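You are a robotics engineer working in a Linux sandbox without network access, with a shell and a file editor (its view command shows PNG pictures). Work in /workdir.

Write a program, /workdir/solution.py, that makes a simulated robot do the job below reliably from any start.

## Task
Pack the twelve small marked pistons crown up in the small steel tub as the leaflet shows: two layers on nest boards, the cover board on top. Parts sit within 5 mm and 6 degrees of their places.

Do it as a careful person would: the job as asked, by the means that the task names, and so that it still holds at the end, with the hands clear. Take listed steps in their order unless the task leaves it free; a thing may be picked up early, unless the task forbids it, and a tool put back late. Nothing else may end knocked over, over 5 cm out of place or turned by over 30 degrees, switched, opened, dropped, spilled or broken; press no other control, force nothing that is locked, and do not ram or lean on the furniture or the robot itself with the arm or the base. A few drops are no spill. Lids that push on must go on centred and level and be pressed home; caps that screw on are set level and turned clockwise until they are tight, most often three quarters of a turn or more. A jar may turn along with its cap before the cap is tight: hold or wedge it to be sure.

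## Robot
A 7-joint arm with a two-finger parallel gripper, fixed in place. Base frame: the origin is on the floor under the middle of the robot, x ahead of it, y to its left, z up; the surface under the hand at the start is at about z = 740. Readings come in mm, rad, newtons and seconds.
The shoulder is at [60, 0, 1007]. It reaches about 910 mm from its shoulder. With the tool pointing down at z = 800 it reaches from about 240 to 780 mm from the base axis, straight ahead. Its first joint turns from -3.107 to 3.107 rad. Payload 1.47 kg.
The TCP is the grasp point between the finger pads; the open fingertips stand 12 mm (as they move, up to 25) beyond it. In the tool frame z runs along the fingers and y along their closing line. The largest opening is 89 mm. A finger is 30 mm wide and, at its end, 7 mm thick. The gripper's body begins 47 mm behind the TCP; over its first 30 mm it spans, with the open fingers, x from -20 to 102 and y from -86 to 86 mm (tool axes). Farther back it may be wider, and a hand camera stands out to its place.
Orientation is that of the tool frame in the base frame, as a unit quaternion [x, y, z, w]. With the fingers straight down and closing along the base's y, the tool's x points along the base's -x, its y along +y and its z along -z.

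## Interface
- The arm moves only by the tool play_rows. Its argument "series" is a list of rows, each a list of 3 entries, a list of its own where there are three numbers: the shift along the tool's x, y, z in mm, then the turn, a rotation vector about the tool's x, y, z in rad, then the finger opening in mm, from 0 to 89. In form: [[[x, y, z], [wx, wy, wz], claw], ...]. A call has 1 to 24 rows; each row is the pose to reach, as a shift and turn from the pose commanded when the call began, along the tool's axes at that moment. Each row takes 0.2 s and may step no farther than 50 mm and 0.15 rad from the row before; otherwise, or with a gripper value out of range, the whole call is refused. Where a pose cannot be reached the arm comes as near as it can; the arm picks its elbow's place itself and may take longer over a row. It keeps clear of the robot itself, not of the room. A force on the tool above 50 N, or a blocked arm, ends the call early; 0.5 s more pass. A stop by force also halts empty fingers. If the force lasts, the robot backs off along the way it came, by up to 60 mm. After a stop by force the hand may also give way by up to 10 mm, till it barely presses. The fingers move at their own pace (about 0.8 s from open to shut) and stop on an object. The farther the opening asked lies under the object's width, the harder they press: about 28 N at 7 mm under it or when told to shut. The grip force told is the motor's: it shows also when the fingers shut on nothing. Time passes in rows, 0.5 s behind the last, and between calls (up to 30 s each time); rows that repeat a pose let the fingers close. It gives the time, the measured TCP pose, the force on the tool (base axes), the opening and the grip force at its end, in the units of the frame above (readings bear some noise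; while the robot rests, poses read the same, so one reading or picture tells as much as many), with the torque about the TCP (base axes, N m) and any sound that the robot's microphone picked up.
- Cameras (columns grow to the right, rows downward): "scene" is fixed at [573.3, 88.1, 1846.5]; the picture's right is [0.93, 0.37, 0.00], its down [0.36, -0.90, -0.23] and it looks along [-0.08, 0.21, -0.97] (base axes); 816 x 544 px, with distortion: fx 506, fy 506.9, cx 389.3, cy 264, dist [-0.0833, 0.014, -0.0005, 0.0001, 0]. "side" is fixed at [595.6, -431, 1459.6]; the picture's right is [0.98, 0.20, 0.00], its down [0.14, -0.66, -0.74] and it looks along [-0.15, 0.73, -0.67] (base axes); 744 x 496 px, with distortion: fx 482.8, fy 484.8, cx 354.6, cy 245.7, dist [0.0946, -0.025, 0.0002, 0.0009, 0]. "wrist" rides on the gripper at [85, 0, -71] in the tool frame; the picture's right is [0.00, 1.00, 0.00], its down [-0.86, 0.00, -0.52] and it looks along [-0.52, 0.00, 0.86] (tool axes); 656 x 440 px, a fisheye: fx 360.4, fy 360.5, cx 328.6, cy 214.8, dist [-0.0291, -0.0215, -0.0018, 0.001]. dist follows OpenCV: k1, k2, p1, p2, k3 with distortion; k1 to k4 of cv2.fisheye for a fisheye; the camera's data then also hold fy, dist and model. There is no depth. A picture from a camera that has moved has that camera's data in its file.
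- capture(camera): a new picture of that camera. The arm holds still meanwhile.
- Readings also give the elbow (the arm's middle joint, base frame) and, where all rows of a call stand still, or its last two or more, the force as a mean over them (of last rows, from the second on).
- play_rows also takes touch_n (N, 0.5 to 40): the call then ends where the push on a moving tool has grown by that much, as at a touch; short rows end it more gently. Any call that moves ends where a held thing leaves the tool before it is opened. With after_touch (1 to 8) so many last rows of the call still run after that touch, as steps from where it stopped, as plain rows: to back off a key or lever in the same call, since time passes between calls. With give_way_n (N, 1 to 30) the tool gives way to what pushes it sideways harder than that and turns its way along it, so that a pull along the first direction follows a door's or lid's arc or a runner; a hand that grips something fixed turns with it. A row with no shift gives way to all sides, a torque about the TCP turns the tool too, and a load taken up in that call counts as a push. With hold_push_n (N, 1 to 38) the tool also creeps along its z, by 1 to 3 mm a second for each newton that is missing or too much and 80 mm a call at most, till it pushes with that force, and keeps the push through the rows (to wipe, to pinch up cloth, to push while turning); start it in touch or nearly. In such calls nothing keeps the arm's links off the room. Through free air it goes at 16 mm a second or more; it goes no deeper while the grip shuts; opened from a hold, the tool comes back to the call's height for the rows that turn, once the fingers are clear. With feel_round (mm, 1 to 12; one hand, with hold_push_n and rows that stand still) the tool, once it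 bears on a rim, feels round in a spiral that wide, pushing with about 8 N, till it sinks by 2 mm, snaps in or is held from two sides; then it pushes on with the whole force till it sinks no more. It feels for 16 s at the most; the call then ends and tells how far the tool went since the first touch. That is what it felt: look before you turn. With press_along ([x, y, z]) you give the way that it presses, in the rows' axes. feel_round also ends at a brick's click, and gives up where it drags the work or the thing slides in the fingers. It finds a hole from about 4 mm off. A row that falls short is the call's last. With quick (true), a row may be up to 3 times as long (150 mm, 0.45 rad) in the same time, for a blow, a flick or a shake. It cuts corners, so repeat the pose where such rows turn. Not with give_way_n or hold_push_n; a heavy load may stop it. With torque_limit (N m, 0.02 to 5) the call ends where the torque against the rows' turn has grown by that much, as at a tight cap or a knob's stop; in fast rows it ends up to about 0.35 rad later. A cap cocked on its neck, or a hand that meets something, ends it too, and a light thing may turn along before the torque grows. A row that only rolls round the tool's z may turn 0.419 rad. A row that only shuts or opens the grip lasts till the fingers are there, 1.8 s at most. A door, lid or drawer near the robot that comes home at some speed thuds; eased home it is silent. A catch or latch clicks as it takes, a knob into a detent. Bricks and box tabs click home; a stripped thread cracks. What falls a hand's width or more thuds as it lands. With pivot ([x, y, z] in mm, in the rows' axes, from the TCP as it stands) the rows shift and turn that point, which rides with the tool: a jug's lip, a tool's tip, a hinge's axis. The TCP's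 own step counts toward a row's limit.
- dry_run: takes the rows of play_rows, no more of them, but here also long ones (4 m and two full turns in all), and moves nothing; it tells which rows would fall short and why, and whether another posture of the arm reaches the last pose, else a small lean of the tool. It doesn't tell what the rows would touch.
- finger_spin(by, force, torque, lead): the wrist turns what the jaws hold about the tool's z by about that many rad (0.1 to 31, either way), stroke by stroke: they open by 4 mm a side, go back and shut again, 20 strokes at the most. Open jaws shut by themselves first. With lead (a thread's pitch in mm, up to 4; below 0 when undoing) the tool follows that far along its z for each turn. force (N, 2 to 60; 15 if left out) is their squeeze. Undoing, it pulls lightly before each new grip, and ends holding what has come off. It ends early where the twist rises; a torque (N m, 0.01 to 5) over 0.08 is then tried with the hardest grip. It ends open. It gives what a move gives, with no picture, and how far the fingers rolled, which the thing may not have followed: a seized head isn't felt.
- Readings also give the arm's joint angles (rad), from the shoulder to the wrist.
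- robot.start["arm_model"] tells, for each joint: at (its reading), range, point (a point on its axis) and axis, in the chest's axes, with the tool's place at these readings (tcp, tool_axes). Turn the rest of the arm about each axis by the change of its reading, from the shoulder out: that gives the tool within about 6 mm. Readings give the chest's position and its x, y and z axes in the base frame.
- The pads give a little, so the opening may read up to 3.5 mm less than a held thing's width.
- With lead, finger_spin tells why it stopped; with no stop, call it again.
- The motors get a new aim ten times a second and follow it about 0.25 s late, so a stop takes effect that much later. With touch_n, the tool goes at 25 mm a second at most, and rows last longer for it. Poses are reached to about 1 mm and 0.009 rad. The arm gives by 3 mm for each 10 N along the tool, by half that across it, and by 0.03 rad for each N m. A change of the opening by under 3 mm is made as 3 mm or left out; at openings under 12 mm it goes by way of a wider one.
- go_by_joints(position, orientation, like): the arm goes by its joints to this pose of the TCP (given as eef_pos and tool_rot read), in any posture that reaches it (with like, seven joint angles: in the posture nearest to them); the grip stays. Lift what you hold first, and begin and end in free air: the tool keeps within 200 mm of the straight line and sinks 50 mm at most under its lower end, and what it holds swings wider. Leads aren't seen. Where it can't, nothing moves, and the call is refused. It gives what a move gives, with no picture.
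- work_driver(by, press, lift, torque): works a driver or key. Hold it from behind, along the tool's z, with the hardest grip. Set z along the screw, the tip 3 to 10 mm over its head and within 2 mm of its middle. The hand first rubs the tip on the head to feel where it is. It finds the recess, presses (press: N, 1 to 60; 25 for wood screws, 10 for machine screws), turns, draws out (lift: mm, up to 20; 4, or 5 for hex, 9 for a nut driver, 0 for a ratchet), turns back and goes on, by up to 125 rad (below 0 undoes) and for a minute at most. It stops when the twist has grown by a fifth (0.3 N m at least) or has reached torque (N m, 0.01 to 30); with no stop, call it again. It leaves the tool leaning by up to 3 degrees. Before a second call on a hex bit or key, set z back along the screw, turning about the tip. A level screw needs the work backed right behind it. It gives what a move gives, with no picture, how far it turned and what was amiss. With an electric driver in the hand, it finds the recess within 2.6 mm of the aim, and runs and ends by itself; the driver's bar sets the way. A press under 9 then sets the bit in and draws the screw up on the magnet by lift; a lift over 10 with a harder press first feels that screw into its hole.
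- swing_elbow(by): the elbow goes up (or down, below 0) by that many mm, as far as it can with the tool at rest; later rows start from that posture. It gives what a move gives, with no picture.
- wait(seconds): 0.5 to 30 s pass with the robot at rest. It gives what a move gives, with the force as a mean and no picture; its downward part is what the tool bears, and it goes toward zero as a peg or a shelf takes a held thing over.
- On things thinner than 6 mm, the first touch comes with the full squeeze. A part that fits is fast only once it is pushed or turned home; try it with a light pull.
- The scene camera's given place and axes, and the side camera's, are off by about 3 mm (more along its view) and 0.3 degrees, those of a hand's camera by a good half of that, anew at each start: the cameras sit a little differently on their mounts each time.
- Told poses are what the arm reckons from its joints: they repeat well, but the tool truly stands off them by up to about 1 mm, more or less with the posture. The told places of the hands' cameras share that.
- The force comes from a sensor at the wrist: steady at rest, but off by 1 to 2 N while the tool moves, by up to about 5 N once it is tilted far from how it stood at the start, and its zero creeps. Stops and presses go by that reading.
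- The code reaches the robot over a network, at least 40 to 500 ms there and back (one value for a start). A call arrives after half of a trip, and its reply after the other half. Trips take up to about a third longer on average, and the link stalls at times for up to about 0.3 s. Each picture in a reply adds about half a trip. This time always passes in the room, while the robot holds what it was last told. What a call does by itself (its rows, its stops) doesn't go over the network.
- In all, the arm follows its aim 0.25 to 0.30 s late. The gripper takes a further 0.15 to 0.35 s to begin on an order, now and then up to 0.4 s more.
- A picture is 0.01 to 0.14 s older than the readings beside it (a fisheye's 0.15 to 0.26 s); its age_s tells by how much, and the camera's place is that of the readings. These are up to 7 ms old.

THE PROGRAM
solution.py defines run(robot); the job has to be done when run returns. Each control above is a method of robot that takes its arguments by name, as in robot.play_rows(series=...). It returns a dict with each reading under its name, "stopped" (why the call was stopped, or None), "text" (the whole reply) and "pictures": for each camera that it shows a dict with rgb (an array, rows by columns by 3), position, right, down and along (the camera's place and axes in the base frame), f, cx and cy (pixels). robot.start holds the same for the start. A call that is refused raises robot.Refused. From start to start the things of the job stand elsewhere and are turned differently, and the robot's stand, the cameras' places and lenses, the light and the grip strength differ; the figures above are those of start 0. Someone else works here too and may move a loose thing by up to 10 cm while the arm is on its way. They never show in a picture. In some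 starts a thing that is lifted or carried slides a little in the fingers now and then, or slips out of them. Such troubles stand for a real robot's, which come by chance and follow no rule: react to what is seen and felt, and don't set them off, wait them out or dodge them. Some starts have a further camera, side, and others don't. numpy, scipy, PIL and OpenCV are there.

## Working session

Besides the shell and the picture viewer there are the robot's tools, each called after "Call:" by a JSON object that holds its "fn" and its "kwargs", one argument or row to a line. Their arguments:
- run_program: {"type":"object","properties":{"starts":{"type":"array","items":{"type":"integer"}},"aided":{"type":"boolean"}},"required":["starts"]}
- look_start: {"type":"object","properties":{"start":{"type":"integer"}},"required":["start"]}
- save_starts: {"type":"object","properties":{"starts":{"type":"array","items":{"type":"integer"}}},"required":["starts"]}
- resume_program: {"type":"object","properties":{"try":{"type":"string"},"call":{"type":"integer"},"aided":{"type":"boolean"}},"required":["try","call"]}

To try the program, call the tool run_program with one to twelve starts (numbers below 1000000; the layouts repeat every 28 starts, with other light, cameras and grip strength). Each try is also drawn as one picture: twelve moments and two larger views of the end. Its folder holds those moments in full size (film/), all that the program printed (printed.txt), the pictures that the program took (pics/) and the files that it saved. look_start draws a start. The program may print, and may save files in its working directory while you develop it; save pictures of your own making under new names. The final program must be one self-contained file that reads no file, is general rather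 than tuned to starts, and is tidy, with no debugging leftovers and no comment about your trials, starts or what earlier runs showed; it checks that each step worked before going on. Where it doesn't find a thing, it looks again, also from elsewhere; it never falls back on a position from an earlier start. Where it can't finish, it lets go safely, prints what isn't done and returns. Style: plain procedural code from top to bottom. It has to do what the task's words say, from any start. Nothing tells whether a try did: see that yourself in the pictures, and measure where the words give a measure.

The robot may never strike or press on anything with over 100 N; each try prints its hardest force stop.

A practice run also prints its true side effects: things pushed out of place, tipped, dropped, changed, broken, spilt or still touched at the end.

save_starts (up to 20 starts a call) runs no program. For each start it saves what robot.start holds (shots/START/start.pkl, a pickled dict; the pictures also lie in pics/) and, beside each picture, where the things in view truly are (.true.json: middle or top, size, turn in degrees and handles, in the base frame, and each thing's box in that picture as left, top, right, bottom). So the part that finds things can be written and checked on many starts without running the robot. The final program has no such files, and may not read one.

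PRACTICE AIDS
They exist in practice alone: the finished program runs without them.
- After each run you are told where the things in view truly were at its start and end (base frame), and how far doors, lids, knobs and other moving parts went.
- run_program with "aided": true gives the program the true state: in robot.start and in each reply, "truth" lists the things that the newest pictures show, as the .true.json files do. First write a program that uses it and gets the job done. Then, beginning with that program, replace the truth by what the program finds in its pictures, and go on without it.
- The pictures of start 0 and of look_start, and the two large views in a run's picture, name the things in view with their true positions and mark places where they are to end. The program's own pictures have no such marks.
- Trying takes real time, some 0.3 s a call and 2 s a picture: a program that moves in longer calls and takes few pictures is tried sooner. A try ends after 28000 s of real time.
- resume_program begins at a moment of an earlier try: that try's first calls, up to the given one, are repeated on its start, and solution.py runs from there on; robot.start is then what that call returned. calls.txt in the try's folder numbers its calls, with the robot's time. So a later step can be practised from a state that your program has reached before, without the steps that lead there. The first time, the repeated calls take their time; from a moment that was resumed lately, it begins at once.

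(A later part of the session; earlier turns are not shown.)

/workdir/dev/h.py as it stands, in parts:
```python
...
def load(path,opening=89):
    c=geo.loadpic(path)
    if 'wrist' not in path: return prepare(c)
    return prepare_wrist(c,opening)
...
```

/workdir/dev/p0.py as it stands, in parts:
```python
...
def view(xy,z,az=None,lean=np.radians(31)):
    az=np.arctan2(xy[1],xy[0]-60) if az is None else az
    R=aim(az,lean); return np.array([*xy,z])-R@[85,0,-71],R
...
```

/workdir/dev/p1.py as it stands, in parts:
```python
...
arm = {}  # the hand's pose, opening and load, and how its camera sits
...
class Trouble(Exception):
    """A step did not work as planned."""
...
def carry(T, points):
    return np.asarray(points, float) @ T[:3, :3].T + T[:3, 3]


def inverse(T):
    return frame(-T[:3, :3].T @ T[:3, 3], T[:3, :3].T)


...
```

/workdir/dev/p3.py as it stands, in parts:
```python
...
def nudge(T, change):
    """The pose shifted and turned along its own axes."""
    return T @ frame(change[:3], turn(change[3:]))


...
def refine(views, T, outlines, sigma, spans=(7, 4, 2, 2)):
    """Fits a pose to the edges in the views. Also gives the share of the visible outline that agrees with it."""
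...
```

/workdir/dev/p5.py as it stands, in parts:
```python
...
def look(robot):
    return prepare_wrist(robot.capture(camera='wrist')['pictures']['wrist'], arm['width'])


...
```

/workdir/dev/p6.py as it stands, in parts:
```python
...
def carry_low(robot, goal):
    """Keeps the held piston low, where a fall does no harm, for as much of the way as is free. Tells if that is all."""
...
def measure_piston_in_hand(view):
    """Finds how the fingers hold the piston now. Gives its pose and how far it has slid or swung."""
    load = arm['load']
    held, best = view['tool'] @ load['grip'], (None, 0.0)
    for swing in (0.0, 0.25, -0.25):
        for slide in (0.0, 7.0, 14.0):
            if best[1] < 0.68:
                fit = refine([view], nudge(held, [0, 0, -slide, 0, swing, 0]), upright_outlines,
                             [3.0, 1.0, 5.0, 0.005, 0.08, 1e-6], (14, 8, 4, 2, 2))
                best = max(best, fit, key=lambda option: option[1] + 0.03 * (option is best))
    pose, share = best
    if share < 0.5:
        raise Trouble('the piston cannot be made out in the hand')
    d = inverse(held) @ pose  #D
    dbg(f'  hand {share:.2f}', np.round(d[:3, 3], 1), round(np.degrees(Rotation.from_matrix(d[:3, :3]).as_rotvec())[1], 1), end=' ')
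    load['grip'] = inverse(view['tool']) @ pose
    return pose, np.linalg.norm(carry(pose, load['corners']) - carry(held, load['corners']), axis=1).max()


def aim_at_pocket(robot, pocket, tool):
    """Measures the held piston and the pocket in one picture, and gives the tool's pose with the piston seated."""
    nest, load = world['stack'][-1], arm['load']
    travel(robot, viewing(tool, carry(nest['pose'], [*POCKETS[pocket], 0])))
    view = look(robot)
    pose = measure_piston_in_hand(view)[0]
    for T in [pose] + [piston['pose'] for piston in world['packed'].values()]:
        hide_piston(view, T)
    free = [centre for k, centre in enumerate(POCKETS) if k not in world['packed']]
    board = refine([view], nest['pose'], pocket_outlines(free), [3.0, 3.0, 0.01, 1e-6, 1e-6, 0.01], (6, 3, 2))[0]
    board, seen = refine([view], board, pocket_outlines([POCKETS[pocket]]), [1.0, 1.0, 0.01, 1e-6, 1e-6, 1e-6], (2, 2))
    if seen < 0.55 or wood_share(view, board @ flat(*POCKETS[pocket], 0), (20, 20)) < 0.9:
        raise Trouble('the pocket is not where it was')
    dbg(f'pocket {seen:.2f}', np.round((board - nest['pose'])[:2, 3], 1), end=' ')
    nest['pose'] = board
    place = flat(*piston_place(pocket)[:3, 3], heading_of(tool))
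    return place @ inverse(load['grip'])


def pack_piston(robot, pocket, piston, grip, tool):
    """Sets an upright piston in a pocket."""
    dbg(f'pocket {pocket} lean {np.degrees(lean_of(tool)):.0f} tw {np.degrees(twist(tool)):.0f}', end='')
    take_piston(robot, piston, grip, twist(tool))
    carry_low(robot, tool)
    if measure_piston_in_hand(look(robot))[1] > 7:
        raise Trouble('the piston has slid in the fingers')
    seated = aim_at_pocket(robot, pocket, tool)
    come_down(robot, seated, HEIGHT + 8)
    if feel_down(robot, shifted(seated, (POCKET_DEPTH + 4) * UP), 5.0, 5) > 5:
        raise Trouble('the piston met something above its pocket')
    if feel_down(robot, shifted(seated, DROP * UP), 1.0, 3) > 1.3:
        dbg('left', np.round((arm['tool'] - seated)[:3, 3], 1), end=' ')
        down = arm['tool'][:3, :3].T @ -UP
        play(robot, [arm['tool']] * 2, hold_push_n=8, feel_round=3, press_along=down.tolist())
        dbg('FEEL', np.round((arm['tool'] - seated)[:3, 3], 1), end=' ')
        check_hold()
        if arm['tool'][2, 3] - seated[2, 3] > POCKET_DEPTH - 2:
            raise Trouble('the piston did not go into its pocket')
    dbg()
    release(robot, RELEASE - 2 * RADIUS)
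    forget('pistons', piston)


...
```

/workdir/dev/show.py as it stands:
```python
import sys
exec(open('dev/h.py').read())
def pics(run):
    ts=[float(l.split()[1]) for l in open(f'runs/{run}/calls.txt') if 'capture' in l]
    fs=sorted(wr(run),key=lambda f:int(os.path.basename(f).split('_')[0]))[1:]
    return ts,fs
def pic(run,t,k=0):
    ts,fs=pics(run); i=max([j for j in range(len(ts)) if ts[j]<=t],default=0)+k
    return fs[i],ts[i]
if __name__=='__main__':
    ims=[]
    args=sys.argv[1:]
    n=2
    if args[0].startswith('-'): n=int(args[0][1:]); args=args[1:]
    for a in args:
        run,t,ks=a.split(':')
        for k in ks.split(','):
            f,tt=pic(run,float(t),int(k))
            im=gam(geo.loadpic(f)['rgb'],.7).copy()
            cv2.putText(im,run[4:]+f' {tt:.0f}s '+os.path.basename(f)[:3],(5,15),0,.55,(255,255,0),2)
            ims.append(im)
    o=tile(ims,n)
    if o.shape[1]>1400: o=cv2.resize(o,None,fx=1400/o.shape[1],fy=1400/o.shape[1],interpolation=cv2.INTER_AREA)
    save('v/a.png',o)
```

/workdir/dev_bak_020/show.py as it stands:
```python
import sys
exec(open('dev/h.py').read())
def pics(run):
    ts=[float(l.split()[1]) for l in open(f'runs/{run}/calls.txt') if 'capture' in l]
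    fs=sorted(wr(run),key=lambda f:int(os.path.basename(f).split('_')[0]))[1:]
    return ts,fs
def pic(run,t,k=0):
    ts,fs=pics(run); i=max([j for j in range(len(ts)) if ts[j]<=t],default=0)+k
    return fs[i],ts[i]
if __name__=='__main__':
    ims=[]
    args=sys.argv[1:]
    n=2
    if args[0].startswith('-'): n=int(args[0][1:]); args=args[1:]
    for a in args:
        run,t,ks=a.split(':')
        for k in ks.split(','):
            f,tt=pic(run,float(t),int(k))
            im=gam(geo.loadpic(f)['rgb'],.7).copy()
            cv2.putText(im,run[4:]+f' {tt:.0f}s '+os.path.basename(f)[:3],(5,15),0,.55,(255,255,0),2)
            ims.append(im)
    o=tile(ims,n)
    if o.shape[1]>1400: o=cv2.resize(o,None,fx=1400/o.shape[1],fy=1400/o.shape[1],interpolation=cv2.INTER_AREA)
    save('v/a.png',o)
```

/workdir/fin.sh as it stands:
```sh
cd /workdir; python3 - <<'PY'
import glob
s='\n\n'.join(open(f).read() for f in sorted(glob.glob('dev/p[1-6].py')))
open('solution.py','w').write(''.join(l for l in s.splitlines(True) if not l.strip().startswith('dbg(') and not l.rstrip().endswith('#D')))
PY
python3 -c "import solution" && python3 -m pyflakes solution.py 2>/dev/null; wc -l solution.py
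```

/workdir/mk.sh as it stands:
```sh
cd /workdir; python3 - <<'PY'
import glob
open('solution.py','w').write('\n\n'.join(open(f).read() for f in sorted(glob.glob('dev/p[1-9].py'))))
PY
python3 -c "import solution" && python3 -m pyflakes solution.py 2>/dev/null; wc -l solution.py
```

View /workdir/v/a.png

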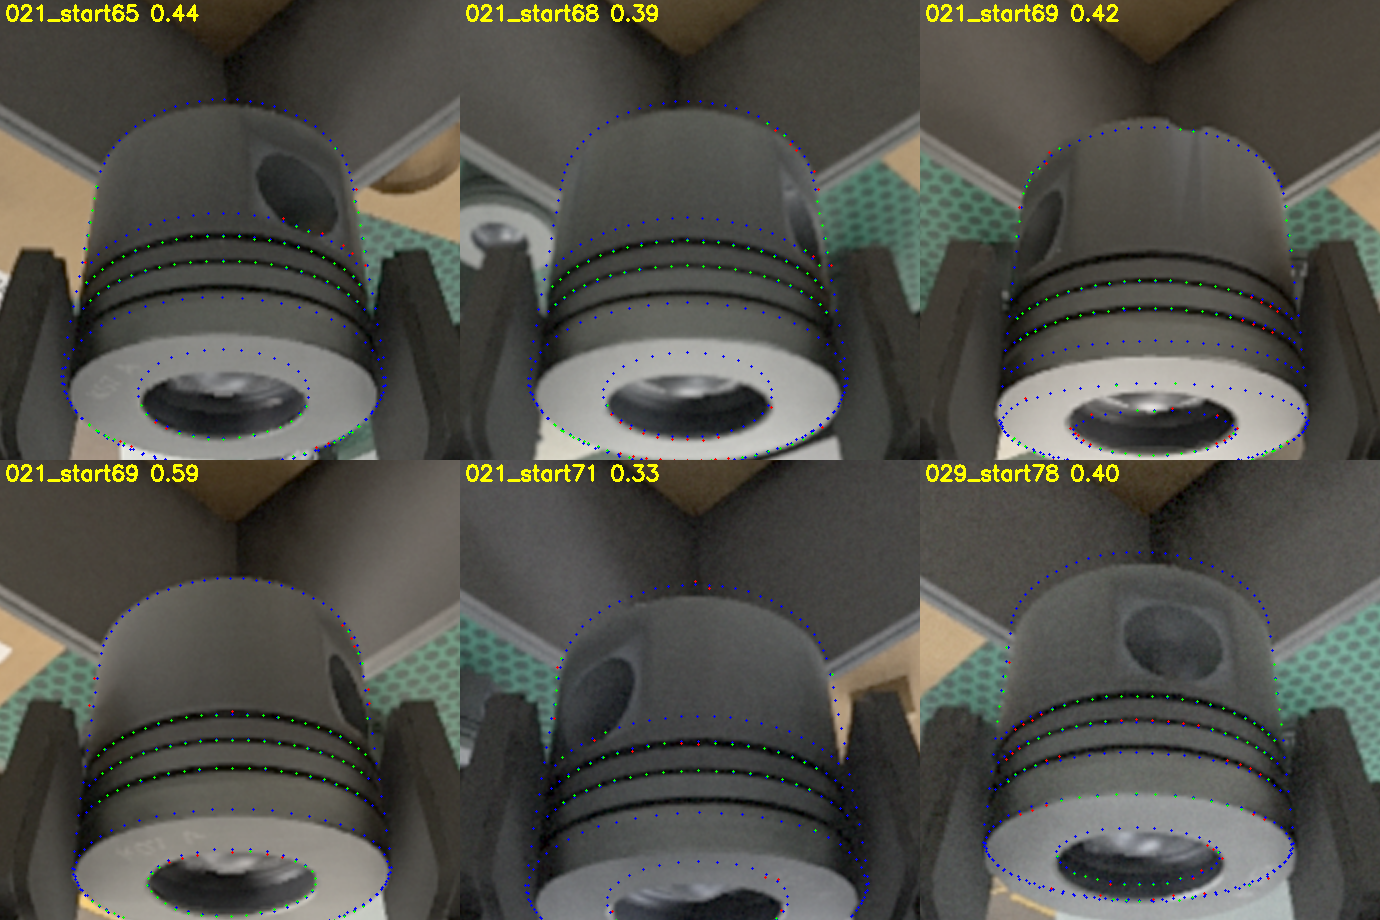

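```bash
cd /workdir && python3 dev/show.py -3 032_start93:948.7:-3,-2,0 032_start99:887.8:-3,-2,0 032_start99:976.2:-3,-2,0
```

```text
(no output)
```

View /workdir/v/a.png

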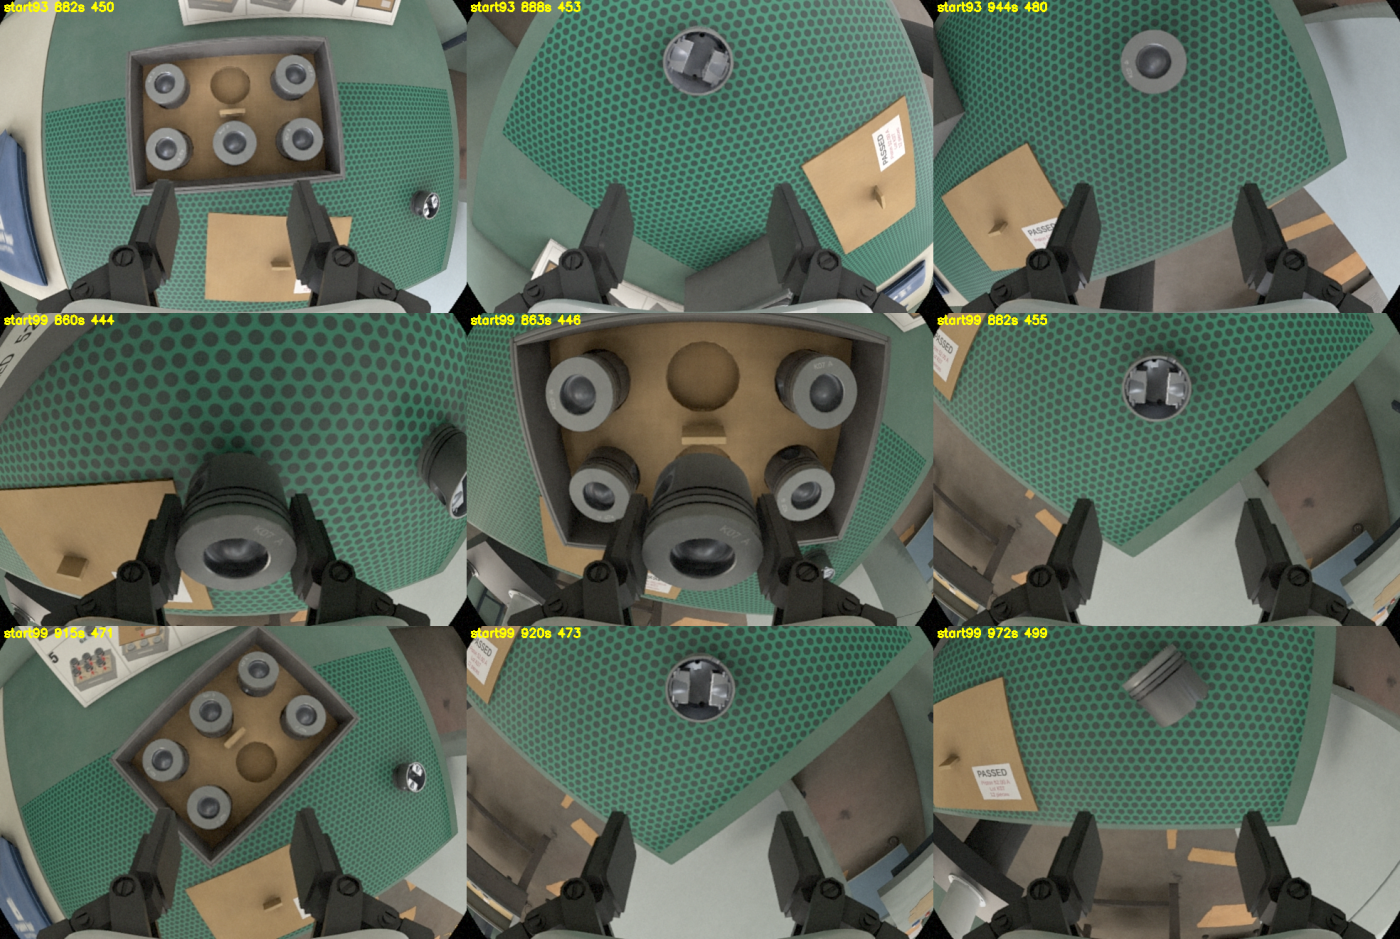

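```bash
cd /workdir && python3 - <<'E'
p='dev/p6.py'; s=open(p).read()
a=s.index("    held, best = view['tool'] @ load['grip'], (None, 0.0)"); b=s.index("def aim_at_pocket")
s=s[:a]+'''    held = view['tool'] @ load['grip']
    best = (held, 0.0)
    for swing in (0.0, 0.25, -0.25):
        for slide in (0.0, 7.0, 14.0):
            if best[1] < 0.68:
                fit = refine([view], nudge(held, [0, 0, -slide, 0, swing, 0]), upright_outlines,
                             [3.0, 1.0, 5.0, 0.005, 0.08, 1e-6], (14, 8, 4, 2, 2))
                best = max(best, fit, key=lambda option: option[1] + 0.03 * (option is best))
    pose, share = best
    moved = np.linalg.norm(carry(pose, load['corners']) - carry(held, load['corners']), axis=1).max()
    d = inverse(held) @ pose  #D
    dbg(f'  hand {share:.2f}', np.round(d[:3, 3], 1), round(np.degrees(Rotation.from_matrix(d[:3, :3]).as_rotvec())[1], 1), end=' ')
    if share < (0.5 if moved > 3 else 0.4):
        raise Trouble('the piston cannot be made out in the hand')
    load['grip'] = inverse(view['tool']) @ pose
    return pose, moved


def check_slide(robot):
    """Makes sure that the held piston has not slid far; if it cannot be made out, looks again over free table."""
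    try:
        moved = measure_piston_in_hand(look(robot))[1]
    except Trouble:
        dbg('AGAIN', end=' ')
        carry_low(robot, arm['load']['rest'] @ inverse(arm['load']['grip']))
        moved = measure_piston_in_hand(look(robot))[1]
    if moved > 7:
        raise Trouble('the piston has slid in the fingers')


'''+s[b:]
s=s.replace("""    if measure_piston_in_hand(look(robot))[1] > 7:
        raise Trouble('the piston has slid in the fingers')
    seated""","""    check_slide(robot)
    seated""")
open(p,'w').write(s)
E
sh mk.sh; python3 dev/lint.py | grep -v shadows | head -4
```

```text
1861 solution.py
unused top []
patch UNDEFINED {'keys'}
play UNDEFINED {'options'}
glide UNDEFINED {'options'}
```

Call:
{"fn": "run_program", "kwargs": {
  "starts": [94,99,101,102,103,104]
}}

```text
start 94: the program ran to its end; ended at 886 s after 396 calls; force stops 0; side effects: none; picture: runs/033_start94/film.png
truly, at the start (base frame, mm): 
truly, at the end (base frame, mm): small steel tub middle [539.0, 472.0, 794.0], turned -45.0 degrees; nest board middle [540.0, 473.0, 762.0], turned 134.0 degrees; small marked piston middle [452.0, 502.0, 770.0], turned -8.0 degrees; small marked piston middle [626.0, 443.0, 770.0], turned 4.0 degrees; small marked piston middle [569.0, 502.0, 770.0], turned 49.0 degrees; small marked piston middle [571.0, 503.0, 819.0], turned 55.0 degrees; small marked piston middle [512.0, 445.0, 770.0], turned 85.0 degrees; small marked piston middle [629.0, 444.0, 819.0], turned -113.0 degrees; nest board middle [541.0, 473.0, 811.0], turned 135.0 degrees; small marked piston middle [510.0, 561.0, 770.0], turned -140.0 degrees; small marked piston middle [512.0, 444.0, 819.0], turned -59.0 degrees; small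 marked piston middle [511.0, 561.0, 819.0], turned 84.0 degrees; small marked piston middle [454.0, 502.0, 819.0], turned -127.0 degrees; small marked piston middle [569.0, 388.0, 819.0], turned -53.0 degrees; small marked piston middle [567.0, 385.0, 770.0], turned 4.0 degrees; cover board middle [539.0, 472.0, 856.0], turned -45.0 degrees
All twelve pistons are packed and the cover board is on.

start 99: the program ran to its end; ended at 955 s after 446 calls; force stops 0; side effects: none; picture: runs/033_start99/film.png
truly, at the start (base frame, mm): 
truly, at the end (base frame, mm): small steel tub middle [686.0, 254.0, 794.0], turned -24.0 degrees; nest board middle [686.0, 255.0, 762.0], turned 157.0 degrees; small marked piston middle [703.0, 294.0, 770.0], turned -63.0 degrees; small marked piston middle [628.0, 325.0, 819.0], turned -21.0 degrees; small marked piston middle [670.0, 218.0, 770.0], turned -176.0 degrees; small marked piston middle [747.0, 185.0, 819.0], turned 1.0 degrees; small marked piston middle [596.0, 250.0, 819.0], turned 71.0 degrees; small marked piston middle [778.0, 260.0, 819.0], turned -135.0 degrees; nest board middle [686.0, 254.0, 811.0], turned 157.0 degrees; small marked piston middle [778.0, 260.0, 770.0], turned 44.0 degrees; small marked piston middle [670.0, 218.0, 819.0], turned -63.0 degrees; small marked piston middle [627.0, 326.0, 770.0], turned 5.0 degrees; small marked piston middle [745.0, 185.0, 770.0], turned -16.0 degrees; small marked piston middle [702.0, 292.0, 819.0], turned -152.0 degrees; small marked piston middle [594.0, 251.0, 770.0], turned 152.0 degrees; cover board middle [686.0, 255.0, 856.0], turned -24.0 degrees
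Looking again: a piston is not where it was
All twelve pistons are packed and the cover board is on.

start 101: the program ran to its end; ended at 1200 s after 535 calls; force stops 0; side effects: none; picture: runs/033_start101/film.png
truly, at the start (base frame, mm): 
truly, at the end (base frame, mm): small steel tub middle [601.0, 286.0, 794.0], turned -48.0 degrees; nest board middle [603.0, 286.0, 762.0], turned 131.0 degrees; small marked piston middle [688.0, 253.0, 770.0], turned -43.0 degrees; small marked piston middle [574.0, 260.0, 770.0], turned -27.0 degrees; small marked piston middle [633.0, 313.0, 770.0], turned 34.0 degrees; small marked piston middle [689.0, 253.0, 819.0], turned -59.0 degrees; small marked piston middle [579.0, 376.0, 819.0], turned 139.0 degrees; small marked piston middle [518.0, 321.0, 819.0], turned -90.0 degrees; nest board middle [603.0, 287.0, 811.0], turned -48.0 degrees; small marked piston middle [518.0, 320.0, 770.0], turned -171.0 degrees; small marked piston middle [635.0, 314.0, 819.0], turned -99.0 degrees; small marked piston middle [573.0, 258.0, 819.0], turned -89.0 degrees; small marked piston middle [626.0, 198.0, 770.0], turned -116.0 degrees; small marked piston middle [628.0, 198.0, 819.0], turned -86.0 degrees; small marked piston middle [581.0, 375.0, 770.0], turned -118.0 degrees; cover board middle [602.0, 286.0, 856.0], turned -48.0 degrees
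Looking again: a move was stopped: stopped in row 6: the held thing left the tool; the commanded pose is now the measured one
Looking again: the fingers shut to 39.8 mm instead of 52.0 mm
Looking again: a move was stopped: stopped in row 5: the held thing left the tool; the commanded pose is now the measured one
Looking again: a move was stopped: stopped in row 6: the held thing left the tool; the commanded pose is now the measured one
All twelve pistons are packed and the cover board is on.

start 102: the program ran to its end; ended at 940 s after 393 calls; force stops 0; side effects: none; picture: runs/033_start102/film.png
truly, at the start (base frame, mm): 
truly, at the end (base frame, mm): small steel tub middle [500.0, 501.0, 794.0], turned -49.0 degrees; nest board middle [501.0, 501.0, 762.0], turned -48.0 degrees; small marked piston middle [477.0, 590.0, 770.0], turned -101.0 degrees; small marked piston middle [585.0, 467.0, 770.0], turned -89.0 degrees; small marked piston middle [476.0, 591.0, 819.0], turned 66.0 degrees; small marked piston middle [470.0, 475.0, 819.0], turned 46.0 degrees; small marked piston middle [415.0, 538.0, 819.0], turned 108.0 degrees; small marked piston middle [585.0, 469.0, 819.0], turned -45.0 degrees; nest board middle [500.0, 502.0, 811.0], turned 131.0 degrees; small marked piston middle [416.0, 535.0, 770.0], turned 132.0 degrees; small marked piston middle [532.0, 530.0, 819.0], turned -48.0 degrees; small marked piston middle [525.0, 413.0, 770.0], turned 161.0 degrees; small marked piston middle [470.0, 474.0, 770.0], turned -75.0 degrees; small marked piston middle [523.0, 415.0, 819.0], turned -136.0 degrees; small marked piston middle [532.0, 528.0, 770.0], turned 124.0 degrees; cover board middle [500.0, 502.0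, 856.0], turned -48.0 degrees
All twelve pistons are packed and the cover board is on.

start 103: the program ran to its end; ended at 1383 s after 520 calls; force stops 0; side effects: none; picture: runs/033_start103/film.png
truly, at the start (base frame, mm): small steel tub middle [510.0, 392.0, 794.0], turned -49.0 degrees; nest board middle [302.0, 608.0, 758.0], turned -59.0 degrees; small marked piston middle [99.0, 580.0, 763.0], turned -42.0 degrees; small marked piston middle [154.0, 502.0, 763.0], turned 6.0 degrees; small marked piston middle [249.0, 422.0, 763.0], turned 60.0 degrees; small marked piston middle [47.0, 520.0, 763.0], turned 94.0 degrees; small marked piston middle [97.0, 418.0, 763.0], turned 135.0 degrees; small marked piston middle [175.0, 360.0, 763.0], turned -162.0 degrees; nest board middle [821.0, 291.0, 758.0], turned -136.0 degrees; small marked piston middle [470.0, 117.0, 763.0], turned 46.0 degrees; small marked piston middle [582.0, 72.0, 763.0], turned 78.0 degrees; small marked piston middle [663.0, 1.0, 763.0], turned 154.0 degrees; small marked piston middle [432.0, 56.0, 763.0], turned 131.0 degrees; small marked piston middle [527.0, 11.0, 763.0], turned -134.0 degrees; small marked piston middle [567.0, -58.0, 763.0], turned 60.0 degrees; cover board middle [332.0, 247.0, 754.0], turned -43.0 degrees
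truly, at the end (base frame, mm): small steel tub middle [510.0, 392.0, 794.0], turned -49.0 degrees; nest board middle [511.0, 391.0, 762.0], turned -49.0 degrees; small marked piston middle [427.0, 426.0, 770.0], turned -74.0 degrees; small marked piston middle [595.0, 355.0, 770.0], turned -45.0 degrees; small marked piston middle [542.0, 418.0, 770.0], turned 41.0 degrees; small marked piston middle [542.0, 418.0, 819.0], turned 40.0 degrees; small marked piston middle [488.0, 480.0, 819.0], turned 100.0 degrees; small marked piston middle [596.0, 356.0, 819.0], turned -89.0 degrees; nest board middle [510.0, 392.0, 811.0], turned -49.0 degrees; small marked piston middle [480.0, 365.0, 770.0], turned 57.0 degrees; small marked piston middle [481.0, 365.0, 819.0], turned -72.0 degrees; small marked piston middle [489.0, 479.0, 770.0], turned -150.0 degrees; small marked piston middle [426.0, 427.0, 819.0], turned 171.0 degrees; small marked piston middle [533.0, 302.0, 819.0], turned -161.0 degrees; small marked piston middle [532.0, 303.0, 770.0], turned 40.0 degrees; cover board middle [510.0, 392.0, 856.0], turned -50.0 degrees
Looking again: a move was stopped: stopped in row 5: the held thing left the tool; the commanded pose is now the measured one
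Looking again: the fingers shut to 0.0 mm instead of 6.0 mm
Looking again: a piston is not where it was
All twelve pistons are packed and the cover board is on.

start 104: the program ran to its end; ended at 1084 s after 475 calls; force stops 0; side effects: none; picture: runs/033_start104/film.png
truly, at the start (base frame, mm): small steel tub middle [506.0, 357.0, 794.0], turned -45.0 degrees; nest board middle [355.0, 616.0, 758.0], turned -45.0 degrees; small marked piston middle [123.0, 550.0, 763.0], turned 146.0 degrees; small marked piston middle [196.0, 492.0, 763.0], turned 95.0 degrees; small marked piston middle [276.0, 419.0, 763.0], turned 33.0 degrees; small marked piston middle [64.0, 465.0, 763.0], turned 91.0 degrees; small marked piston middle [109.0, 383.0, 763.0], turned 143.0 degrees; small marked piston middle [187.0, 342.0, 763.0], turned 170.0 degrees; nest board middle [734.0, 170.0, 758.0], turned -46.0 degrees; small marked piston middle [505.0, 99.0, 763.0], turned 36.0 degrees; small marked piston middle [599.0, 54.0, 763.0], turned 75.0 degrees; small marked piston middle [666.0, -35.0, 763.0], turned 141.0 degrees; small marked piston middle [437.0, 32.0, 763.0], turned 61.0 degrees; small marked piston middle [526.0, -21.0, 763.0], turned -137.0 degrees; small marked piston middle [606.0, -89.0, 763.0], turned -130.0 degrees; cover board middle [356.0, 206.0, 754.0], turned -47.0 degrees
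truly, at the end (base frame, mm): small steel tub middle [506.0, 357.0, 794.0], turned -45.0 degrees; nest board middle [506.0, 356.0, 811.0], turned 135.0 degrees; small marked piston middle [421.0, 387.0, 770.0], turned 161.0 degrees; small marked piston middle [537.0, 271.0, 770.0], turned 50.0 degrees; small marked piston middle [535.0, 388.0, 770.0], turned 33.0 degrees; small marked piston middle [536.0, 270.0, 819.0], turned 83.0 degrees; small marked piston middle [477.0, 444.0, 819.0], turned 113.0 degrees; small marked piston middle [594.0, 327.0, 819.0], turned -110.0 degrees; nest board middle [507.0, 358.0, 762.0], turned -45.0 degrees; small marked piston middle [477.0, 328.0, 770.0], turned 67.0 degrees; small marked piston middle [477.0, 327.0, 819.0], turned -70.0 degrees; small marked piston middle [478.0, 445.0, 770.0], turned -154.0 degrees; small marked piston middle [420.0, 386.0, 819.0], turned 95.0 degrees; small marked piston middle [535.0, 387.0, 819.0], turned 179.0 degrees; small marked piston middle [594.0, 329.0, 770.0], turned -83.0 degrees; cover board middle [506.0, 359.0, 856.0], turned -45.0 degrees
Looking again: the piston has slid in the fingers
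Looking again: the fingers shut to 40.0 mm instead of 52.0 mm
All twelve pistons are packed and the cover board is on.
```

```bash
cd /workdir && grep -c AGAIN runs/033_*/log.txt; sh fin.sh; python3 dev/lint.py | grep -v shadows; awk 'length>120' solution.py; grep -n "dbg\|#D" solution.py; wc solution.py
```

```text
runs/033_start101/log.txt:0
runs/033_start102/log.txt:0
runs/033_start103/log.txt:0
runs/033_start104/log.txt:0
runs/033_start94/log.txt:0
runs/033_start99/log.txt:0
1753 solution.py
unused top []
patch UNDEFINED {'keys'}
play UNDEFINED {'options'}
glide UNDEFINED {'options'}
 1753 10672 80278 solution.py
```

```bash
cd /workdir && sed -n 1,420p solution.py
```

```text
"""Packs twelve pistons crown up in a steel tub: nest board, six pistons, nest board, six pistons, cover."""
import functools

import cv2
import numpy as np
from scipy.spatial.transform import Rotation

# The things, in mm. The tub and the boards have u along their length, v across it and the label towards -v.
UP = np.array([0.0, 0.0, 1.0])
TABLE = 740.0
RIM = TABLE + 108.0
TUB_INSIDE = np.array([126.0, 86.0])
TUB_OUTSIDE = np.array([134.5, 94.5])
BOARD = np.array([123.5, 83.5])
BOARD_TOPS = TABLE + np.array([16.0, 65.0, 106.0])
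THICKNESS = {'nest': 12.0, 'cover': 4.0}
TAB = np.array([15.0, 3.0, 24.0])
LABEL = np.array([66.0, -38.0])
POCKETS = np.array([[u, v] for u in (-81.0, 81.0, 0.0) for v in (40.5, -40.5)])
POCKET_RADIUS = 27.1
POCKET_DEPTH = 9.0
RADIUS = 26.0
HEIGHT = 46.0
BOWL_RADIUS = 13.7
GROOVES = (6.3, 11.3, 15.8)

# The robot and how it works.
SHOULDER = np.array([60.0, 0.0, 1007.0])
CAMERA = np.array([85.0, 0.0, -71.0])
SPAN = 641.0  # greatest distance from shoulder to wrist
CEILING = RIM + 30.0  # above this height the hand and its load pass over all things
HOVER = 16.0  # height of a piston that is carried low
PICK = 69.0  # opening of the fingers to take a piston
RELEASE = 57.0  # opening of the fingers to leave a piston in the tub
DROP = 3.0  # height above a pocket's floor at which they open
DRAW = 55.0  # how far a board that is out of reach is drawn nearer
TURN_FROM = np.radians(-35.0)  # lean of the hand at the beginning of a quarter turn
PATIENCE = 22  # steps without progress before giving up
MAP_HALF, MAP_STEP = 1000.0, 8.0  # extent and cell size of the map of the table

# Two rounds of places to look from, as angle from the table's middle, distance from the shoulder and roll of the hand.
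SURVEYS = [[(0.3, 480, 1.3), (0.42, 600, 0), (0, 610, 0), (-0.42, 630, 0), (-0.3, 500, -1.3)],
           [(-0.6, 450, 0), (-0.3, 730, 0), (0, 430, 0), (0.35, 720, 0), (0.65, 430, 0)]]

# Outlines of the hand as (half width along x, corners in y and z), a finger's from the inner edge of its tip.
FINGER = [(15.0, [(0, -37), (0, 0), (6.5, 0), (6.5, -37)]),
          (8.5, [(6.5, -5), (14, -9), (14, -41), (6.5, -41)]),
          (16.0, [(0, -37), (12, -39), (14, -49), (-5, -70)]),
          (5.5, [(14, -40), (47, -73), (47, -82), (5, -82)])]
BODY = [(21.0, [(-52, -75), (-35, -50), (35, -50), (52, -75)]),
        (38.0, [(-52, -160), (-52, -78), (52, -78), (52, -160)]),
        (48.0, [(-48, -160), (-48, -295), (48, -295), (48, -160)])]
BACK = (12.0, [(-20, -80), (-20, -136), (20, -136), (20, -80)])
LENS = (18.0, [(-18, -60), (-18, -100), (18, -100), (18, -60)])

# Kinds of edge: the map that shows it, whether that rises outwards, and over how many mm along it to look.
EDGE_KINDS = {'rim': ('chroma', 1, 5.0), 'wood': ('warmth', -1, 2.5), 'hollow': ('light', 1, 1.0),
              'face': ('red', -1, 1.0), 'outline': ('chroma', 1, 1.0), 'groove': ('light', 1, 1.0)}
# How far a fit may shift (mm) and turn (rad) a pose along its own axes.
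LEVEL = [9.0, 9.0, 1.0, 1e-6, 1e-6, 0.1]
STANDING = [5.0, 5.0, 4.0, 1e-6, 1e-6, 1e-6]
ANYHOW = [9.0, 9.0, 9.0, 0.08, 0.08, 0.08]

arm = {}  # the hand's pose, opening and load, and how its camera sits
world = {}  # what has been seen of the table and the things


class Trouble(Exception):
    """A step did not work as planned."""


# ---------------------------------------------------------------- geometry

def wrap(angle):
    return (angle + np.pi) % (2 * np.pi) - np.pi


def unit(v):
    return v / (np.sqrt((v * v).sum(-1, keepdims=True)) + 1e-12)


def turn(rotvec):
    return Rotation.from_rotvec(rotvec).as_matrix()


def frame(p, R):
    T = np.eye(4)
    T[:3, :3], T[:3, 3] = R, p
    return T


def flat(x, y, z, yaw=0.0):
    c, s = np.cos(yaw), np.sin(yaw)
    return np.array([[c, -s, 0.0, x], [s, c, 0.0, y], [0.0, 0.0, 1.0, z], [0.0, 0.0, 0.0, 1.0]])


def shifted(T, by):
    return frame(T[:3, 3] + by, T[:3, :3])


def carry(T, points):
    return np.asarray(points, float) @ T[:3, :3].T + T[:3, 3]


def inverse(T):
    return frame(-T[:3, :3].T @ T[:3, 3], T[:3, :3].T)


def yaw_of(T):
    return np.arctan2(T[1, 0], T[0, 0])


def apart(A, B):
    return np.linalg.norm(A[:2, 3] - B[:2, 3])


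def distance(p):
    return np.linalg.norm(p[..., :2] - SHOULDER[:2], axis=-1)


def azimuth(p):
    return np.arctan2(p[1] - SHOULDER[1], p[0] - SHOULDER[0])


def polar(angle, radius, z):
    return np.array([SHOULDER[0] + radius * np.cos(angle), SHOULDER[1] + radius * np.sin(angle), z])


def aim(heading, lean=0.0):
    """Tool axes with the camera towards the heading; a lean above zero tips the fingers that way."""
    c, s, cl, sl = np.cos(heading), np.sin(heading), np.cos(lean), np.sin(lean)
    return np.array([[c * cl, s, c * sl], [s * cl, -c, s * sl], [sl, 0.0, -cl]])


def heading_of(T):
    return np.arctan2(T[0, 1], -T[1, 1])


def lean_of(T):
    return np.arctan2(T[2, 0], -T[2, 2])


def fingertip(opening):
    """How far the fingertips stand beyond the TCP."""
    return np.sqrt(55.0 ** 2 - (opening / 2 - 9.0) ** 2) - 29.9


def prism(half_width, corners, spacing):
    corners = np.array(corners + corners[:1], float)
    outline = np.vstack([np.linspace(a, b, int(np.linalg.norm(b - a) / spacing) + 1, endpoint=False)
                         for a, b in zip(corners, corners[1:])])
    return np.vstack([np.insert(outline, 0, x, axis=1) for x in (-half_width, 0.0, half_width)])


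def finger_parts(opening):
    return [(prism(*part, 4.0) + [0.0, opening / 2, fingertip(opening)]) * [1, side, 1]
            for part in FINGER for side in (1, -1)]


# ---------------------------------------------------------------- pictures

def project(view, points):
    """Pixels of points in the base frame; points that the camera cannot see land outside the picture."""
    x, y, z = np.moveaxis((points - view['pose'][:3, 3]) @ view['pose'][:3, :3], -1, 0)
    k = view['dist']
    r = np.hypot(x, y) + 1e-9
    angle = np.arctan2(r, z)
    if view['model'] == 'fisheye':
        t = angle ** 2
        scale = np.where(angle < 1.15, angle * (1 + t * (k[0] + t * (k[1] + t * (k[2] + t * k[3])))), 9.0) / r
    else:
        t = np.tan(np.minimum(angle, 0.9))
        scale = np.where(angle < 0.9, t * (1 + t ** 2 * (k[0] + t ** 2 * k[1])), 9.0) / r
    return np.stack([view['cx'] + view['f'] * x * scale, view['cy'] + view['fy'] * y * scale], -1)


def sample(image, pixels):
    pixels = pixels.astype(np.float32)
    return cv2.remap(image, pixels[..., 0], pixels[..., 1], cv2.INTER_LINEAR)


def ramp(x, low, high):
    return np.clip((x - low) / (high - low), 0, 1).astype(np.float32)


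def hide(view, points):
    """Marks the pixels that a convex thing covers as unusable."""
    pixels = project(view, points)
    pixels = pixels[np.abs(pixels).max(1) < 1500]
    if len(pixels) > 2:
        hull = cv2.convexHull(pixels.astype(np.int32))
        cv2.fillConvexPoly(view['seen'], hull, 0)
        cv2.polylines(view['seen'], [hull], True, 0, 9)


def prepare(picture):
    """A picture with its camera's pose and maps of what is wood, green or grey in it."""
    view = {key: picture[key] for key in ('f', 'fy', 'cx', 'cy', 'dist', 'model')}
    axes = np.column_stack([picture['right'], picture['down'], picture['along']])
    view['pose'] = frame(picture['position'], Rotation.from_matrix(axes).as_matrix())
    view['rgb'] = np.asarray(picture['rgb'], np.float32)
    view['light'] = view['rgb'].mean(2)
    view['red'] = view['rgb'][..., 0].copy()
    view['warmth'] = view['red'] - view['rgb'][..., 2]
    view['chroma'] = np.ptp(cv2.GaussianBlur(view['rgb'], (0, 0), 0.6), axis=2)
    red, green, blue = np.moveaxis(np.log(cv2.GaussianBlur(view['rgb'], (0, 0), 1.0) + 3), 2, 0)
    view['wood'] = ramp(red - blue, 0.33, 0.5)
    view['green'] = ramp(green - (red + blue) / 2, 0.11, 0.19) * ramp(green - red, 0.05, 0.15)
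    view['colour'] = np.maximum(view['wood'], view['green'])
    rows, columns = np.indices(view['light'].shape)
    view['seen'] = (np.hypot(columns - view['cx'], rows - view['cy']) < 0.96 * view['f']).astype(np.float32)
    return view


def prepare_wrist(picture, opening):
    view = prepare(picture)
    view['tool'] = view['pose'] @ inverse(arm['camera'])
    view['pose'] = view['pose'] @ arm['mount']
    for part in finger_parts(opening) + [prism(*BODY[0], 8.0)]:
        hide(view, carry(view['tool'], part))
    return view


def grid(T, half, step):
    """Points of a plane patch round the origin of T, as rows along v and columns along u."""
    u, v = np.meshgrid(*(np.arange(-round(h / step), round(h / step) + 1) * step for h in half))
    return carry(T, np.stack([u, v, np.zeros_like(u)], -1))


# ---------------------------------------------------------------- finding things

def patch(view, T, half, step, *keys):
    pixels = project(view, grid(T, half, step))
    return [sample(view[key], pixels) for key in keys]


def mosaic(views, T, half, step, key):
    """The most that any of the views sees of one colour on a plane patch, and where any of them sees at all."""
    patches = np.array([patch(view, T, half, step, key, 'seen') for view in views])
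    return (patches[:, 0] * patches[:, 1]).max(0), patches[:, 1].max(0)


def blend(views, T, half, step, key):
    """Like a mosaic, but each place is taken mostly from the views that look at it most steeply."""
    points = grid(T, half, step)
    patches = np.array([patch(view, T, half, step, key, 'seen') for view in views])
    weights = patches[:, 1] * [unit(view['pose'][:3, 3] - points)[..., 2] ** 12 for view in views]
    return (patches[:, 0] * weights).sum(0) / (weights.sum(0) + 1e-12), patches[:, 1].max(0)


def box_corners(T, half, low, high):
    return carry(T, [[a * half[0], b * half[1], z] for a in (-1, 1) for b in (-1, 1) for z in (low, high)])


def copy_of(view):
    return dict(view, seen=view['seen'].copy())


def without_tub(view):
    view = copy_of(view)
    hide(view, box_corners(world['tub'], TUB_OUTSIDE, TABLE - RIM, 0.0))
    return view


def best_rectangle(inner, outer, T, step, half, band):
    """Pose and score of the rectangle that has most of one map along its inside and of the other round it."""
    reach = np.hypot(*half) + 20
    points = grid(np.eye(4), (reach, reach), step)
    best = (T, -1.0)
    for yaw in np.radians(np.arange(0, 180, 4)):
        edge = (np.abs(carry(flat(0, 0, 0, -yaw), points)[..., :2]) - half).max(-1)
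        inside, outside = ((edge < -1) & (edge > -band)), ((edge > 1) & (edge < 12))
        score = (cv2.filter2D(inner, -1, inside / inside.sum(), borderType=cv2.BORDER_CONSTANT)
                 * cv2.filter2D(outer, -1, outside / outside.sum(), borderType=cv2.BORDER_CONSTANT))
        row, column = np.unravel_index(score.argmax(), score.shape)
        if score[row, column] > best[1]:
            offset = (np.array([column, row]) - np.array(score.shape[::-1]) // 2) * step
            best = (T @ flat(*offset, 0, yaw), score[row, column])
    return best


def detect_tub(views, near, half):
    T = flat(near[0], near[1], RIM)
    colour, seen = mosaic(views, T, (half, half), 4.0, 'colour')
    return best_rectangle(seen - colour, colour + 0.5 * (1 - seen), T, 4.0, TUB_OUTSIDE, 9)


def detect_boards(views, near, half):
    """Loose boards on the table, each with its kind and the pose of its top."""
    T = flat(near[0], near[1], TABLE + 8)
    wood, seen = blend(views, T, (half, half), 4.0, 'wood')
    points = grid(T, (half, half), 4.0)
    boards = []
    for _ in range(3):
        pose, score = best_rectangle(wood + 0.5 * (1 - seen), 1 - wood, T, 4.0, BOARD, 30)
        if score < 0.6:
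            break
        wood[(np.abs(carry(inverse(pose), points)[..., :2]) < BOARD + 4).all(-1)] = 0
        boards.append(identify_board(views, pose))
    return boards


def identify_board(views, pose):
    """Tells the cover from a nest board by its label, and turns the pose so that the label lies right."""
    blank = []
    for side in (1, -1):
        wood, seen = mosaic(views, pose @ flat(*(side * LABEL), 0), (26, 16), 2.0, 'wood')
        blank.append((seen - wood).sum() / max(seen.sum(), 0.3 * seen.size))
    kind = 'cover' if max(blank) > 0.75 else 'nest'
    yaw = yaw_of(pose) + (np.pi if kind == 'cover' and blank[1] > blank[0] else 0.0)
    return {'kind': kind, 'pose': flat(*pose[:2, 3], TABLE + THICKNESS[kind], yaw)}


def label_contrast(views, tub):
    """How much whiter the middle of each long outer wall is than the rest of it; None where no view shows it."""
    found = []
    for side in (-1, 1):
        wall = tub @ frame([0, side * (TUB_INSIDE[1] + 2), -54], turn([np.pi / 2, 0, 0]))
        values = []
        for view in views:
            ray = unit(carry(inverse(tub), view['pose'][:3, 3]) - [0, side * TUB_OUTSIDE[1], -54])
            light, seen = patch(view, wall, (100, 36), 2.0, 'light', 'seen')
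            if side * ray[1] > 0.22 and seen[:, 30:-30].mean() > 0.9:
                values.append(np.percentile(light[:, 30:-30], 85) / np.median(light[seen > 0.5]))
        found.append(max(values, default=None))
    return found


def end_score(view, T, half):
    """For each place on a plane patch, how well a grey disc of a piston's size with a clear edge fits there."""
    step = 1.5
    rgb, colour, seen = patch(view, T, half, step, 'rgb', 'colour', 'seen')
    red = np.log(cv2.GaussianBlur(rgb[..., 0], (0, 0), 0.8) + 10)
    blue = np.log(cv2.GaussianBlur(rgb[..., 2], (0, 0), 0.8) + 10)
    bright = np.where(colour > 0.5, np.minimum(red, blue), (red + blue) / 2).astype(np.float32)
    gx, gy = cv2.Sobel(bright, -1, 1, 0) / 8, cv2.Sobel(bright, -1, 0, 1) / 8
    weight = seen / np.sqrt(gx ** 2 + gy ** 2 + 0.03 ** 2)
    x, y = np.moveaxis(grid(np.eye(4), (30, 30), step)[..., :2], -1, 0)
    r = np.hypot(x, y) + 1e-6
    ring, disc = np.exp(-((r - RADIUS + 0.3) / 1.1) ** 2), r < RADIUS - 2
    lighter = -(cv2.filter2D(gx * weight, -1, ring * x / r) + cv2.filter2D(gy * weight, -1, ring * y / r))
    either = (cv2.filter2D((gx ** 2 - gy ** 2) * weight ** 2, -1, ring * (x ** 2 - y ** 2) / r ** 2)
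              + cv2.filter2D(2 * gx * gy * weight ** 2, -1, ring * 2 * x * y / r ** 2))
    grey = cv2.filter2D((1 - colour) * seen, -1, disc / disc.sum())
    return np.maximum(lighter, either) / ring.sum() * ramp(grey, 0.75, 0.95)


def end_kind(view, T):
    """A crown is an even grey ring round its bowl; the open end shows a dark hollow with bright bosses."""
    points = np.array([circle(radius, HEIGHT / 2, 48)[:, :3] for radius in (17.5, 19.0, 20.5)])
    ring = np.log(sample(view['light'], project(view, carry(T, points))).mean(0) + 3)
    return 'up' if np.linalg.norm(np.fft.rfft(ring)[2:9]) / len(ring) < 0.135 else 'down'


def detect_standing(view, T, half, least=0.7):
    """Standing pistons whose middles lie near a plane patch."""
    score = end_score(view, shifted(T, HEIGHT / 2 * UP), half)
    points = grid(T, half, 1.5)
    pistons = []
    while score.max() > 0.5:
        point = points[np.unravel_index(score.argmax(), score.shape)]
        score[np.linalg.norm(points - point, axis=-1) < 40] = 0
        kind = end_kind(view, flat(*point))
        pose, share = refine([view], flat(*point), END_OUTLINES[kind], STANDING, (3, 2, 2))
        if share > least and map_value('beyond', point[None])[0] < 25:
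            pistons.append({'kind': kind, 'pose': pose, 'steepness': unit(eye(view, pose))[2]})
    return pistons


def hide_piston(view, T):
    hide(view, carry(T, np.vstack([circle(RADIUS, end * HEIGHT / 2, 24)[:, :3] for end in (1, -1)])))


def stray_rays(view, T, half, step):
    """Rays through a plane patch, weighted 1 where an unknown thing covers table or board and -1 where none does."""
    points, lens, rest = grid(T, half, step), view['pose'][:3, 3], copy_of(view)

    def level(z):
        return lens + (points - lens) * (z - lens[2]) / (T[2, 3] - lens[2])

    for thing in world['boards'] + world['pistons'] + list(world['packed'].values()):
        if thing['kind'] == 'cover':
            hide(rest, box_corners(thing['pose'] @ flat(*LABEL, 0), (40, 30), 0, 0))
        elif thing['kind'] != 'nest':
            hide_piston(rest, thing['pose'])
    bare = patch(without_tub(rest), T, half, step, 'seen')[0] * (map_value('within', level(TABLE)) > 10)
    for board in world['stack'][-1:]:
        inside = [(np.abs(carry(inverse(board['pose']), level(z))[..., :2]) < BOARD - 3).all(-1)
                  for z in (RIM, board['pose'][2, 3])]
        bare = np.maximum(bare, patch(rest, T, half, step, 'seen')[0] * inside[0] * inside[1])
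    colour, seen = patch(view, T, half, step, 'colour', 'seen')
    return points, unit(points - lens), bare * ramp(colour, 0.5, 0.1) - seen * ramp(colour, 0.5, 0.9)


def rays_meet(points, rays, middles, axes):
    """For each of the supposed pistons and each ray, whether the ray meets the piston."""
    slope, height = axes @ rays.T + 1e-6, axes @ points.T - (axes * middles).sum(1, keepdims=True)
    ahead = (points * rays).sum(1) - middles @ rays.T
    square = (points ** 2).sum(1) - 2 * middles @ points.T + (middles ** 2).sum(1, keepdims=True)
    centre, span = -height / slope, HEIGHT / 2 / np.abs(slope)
    t = np.clip((height * slope - ahead) / (1.0001 - slope ** 2), centre - span, centre + span)
    return square + t * (2 * ahead + t) - (height + t * slope) ** 2 < RADIUS ** 2


def resting_height(axis):
    """How high a piston's middle is above its lowest point."""
    return HEIGHT / 2 * np.abs(axis[..., 2]) + RADIUS * np.hypot(axis[..., 0], axis[..., 1])


def fit_fallen(views, near):
    """The pose of a piston, however it lies, that best explains the grey round a point, and how well it does."""
    found = [stray_rays(view, flat(*near), (54, 54), 3.0) for view in views]
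    points, rays, weights = (np.concatenate([f[k][f[2] != 0] for f in found]).astype(np.float32) for k in range(3))
    chance = np.random.default_rng(0)
    middles, axes = np.zeros((1, 3)), UP[None]
    for spread in 12.0 * 0.78 ** np.arange(13):
        parents = np.arange(500) % len(middles)
        middles = np.vstack([middles, middles[parents] + chance.normal(0, spread, (500, 3))])
        axes = np.vstack([axes, unit(axes[parents] + chance.normal(0, spread ** 1.5 / 16, (500, 3)))])
        middles[:, 2] = np.maximum(middles[:, 2], TABLE + resting_height(axes) - near[2])
```

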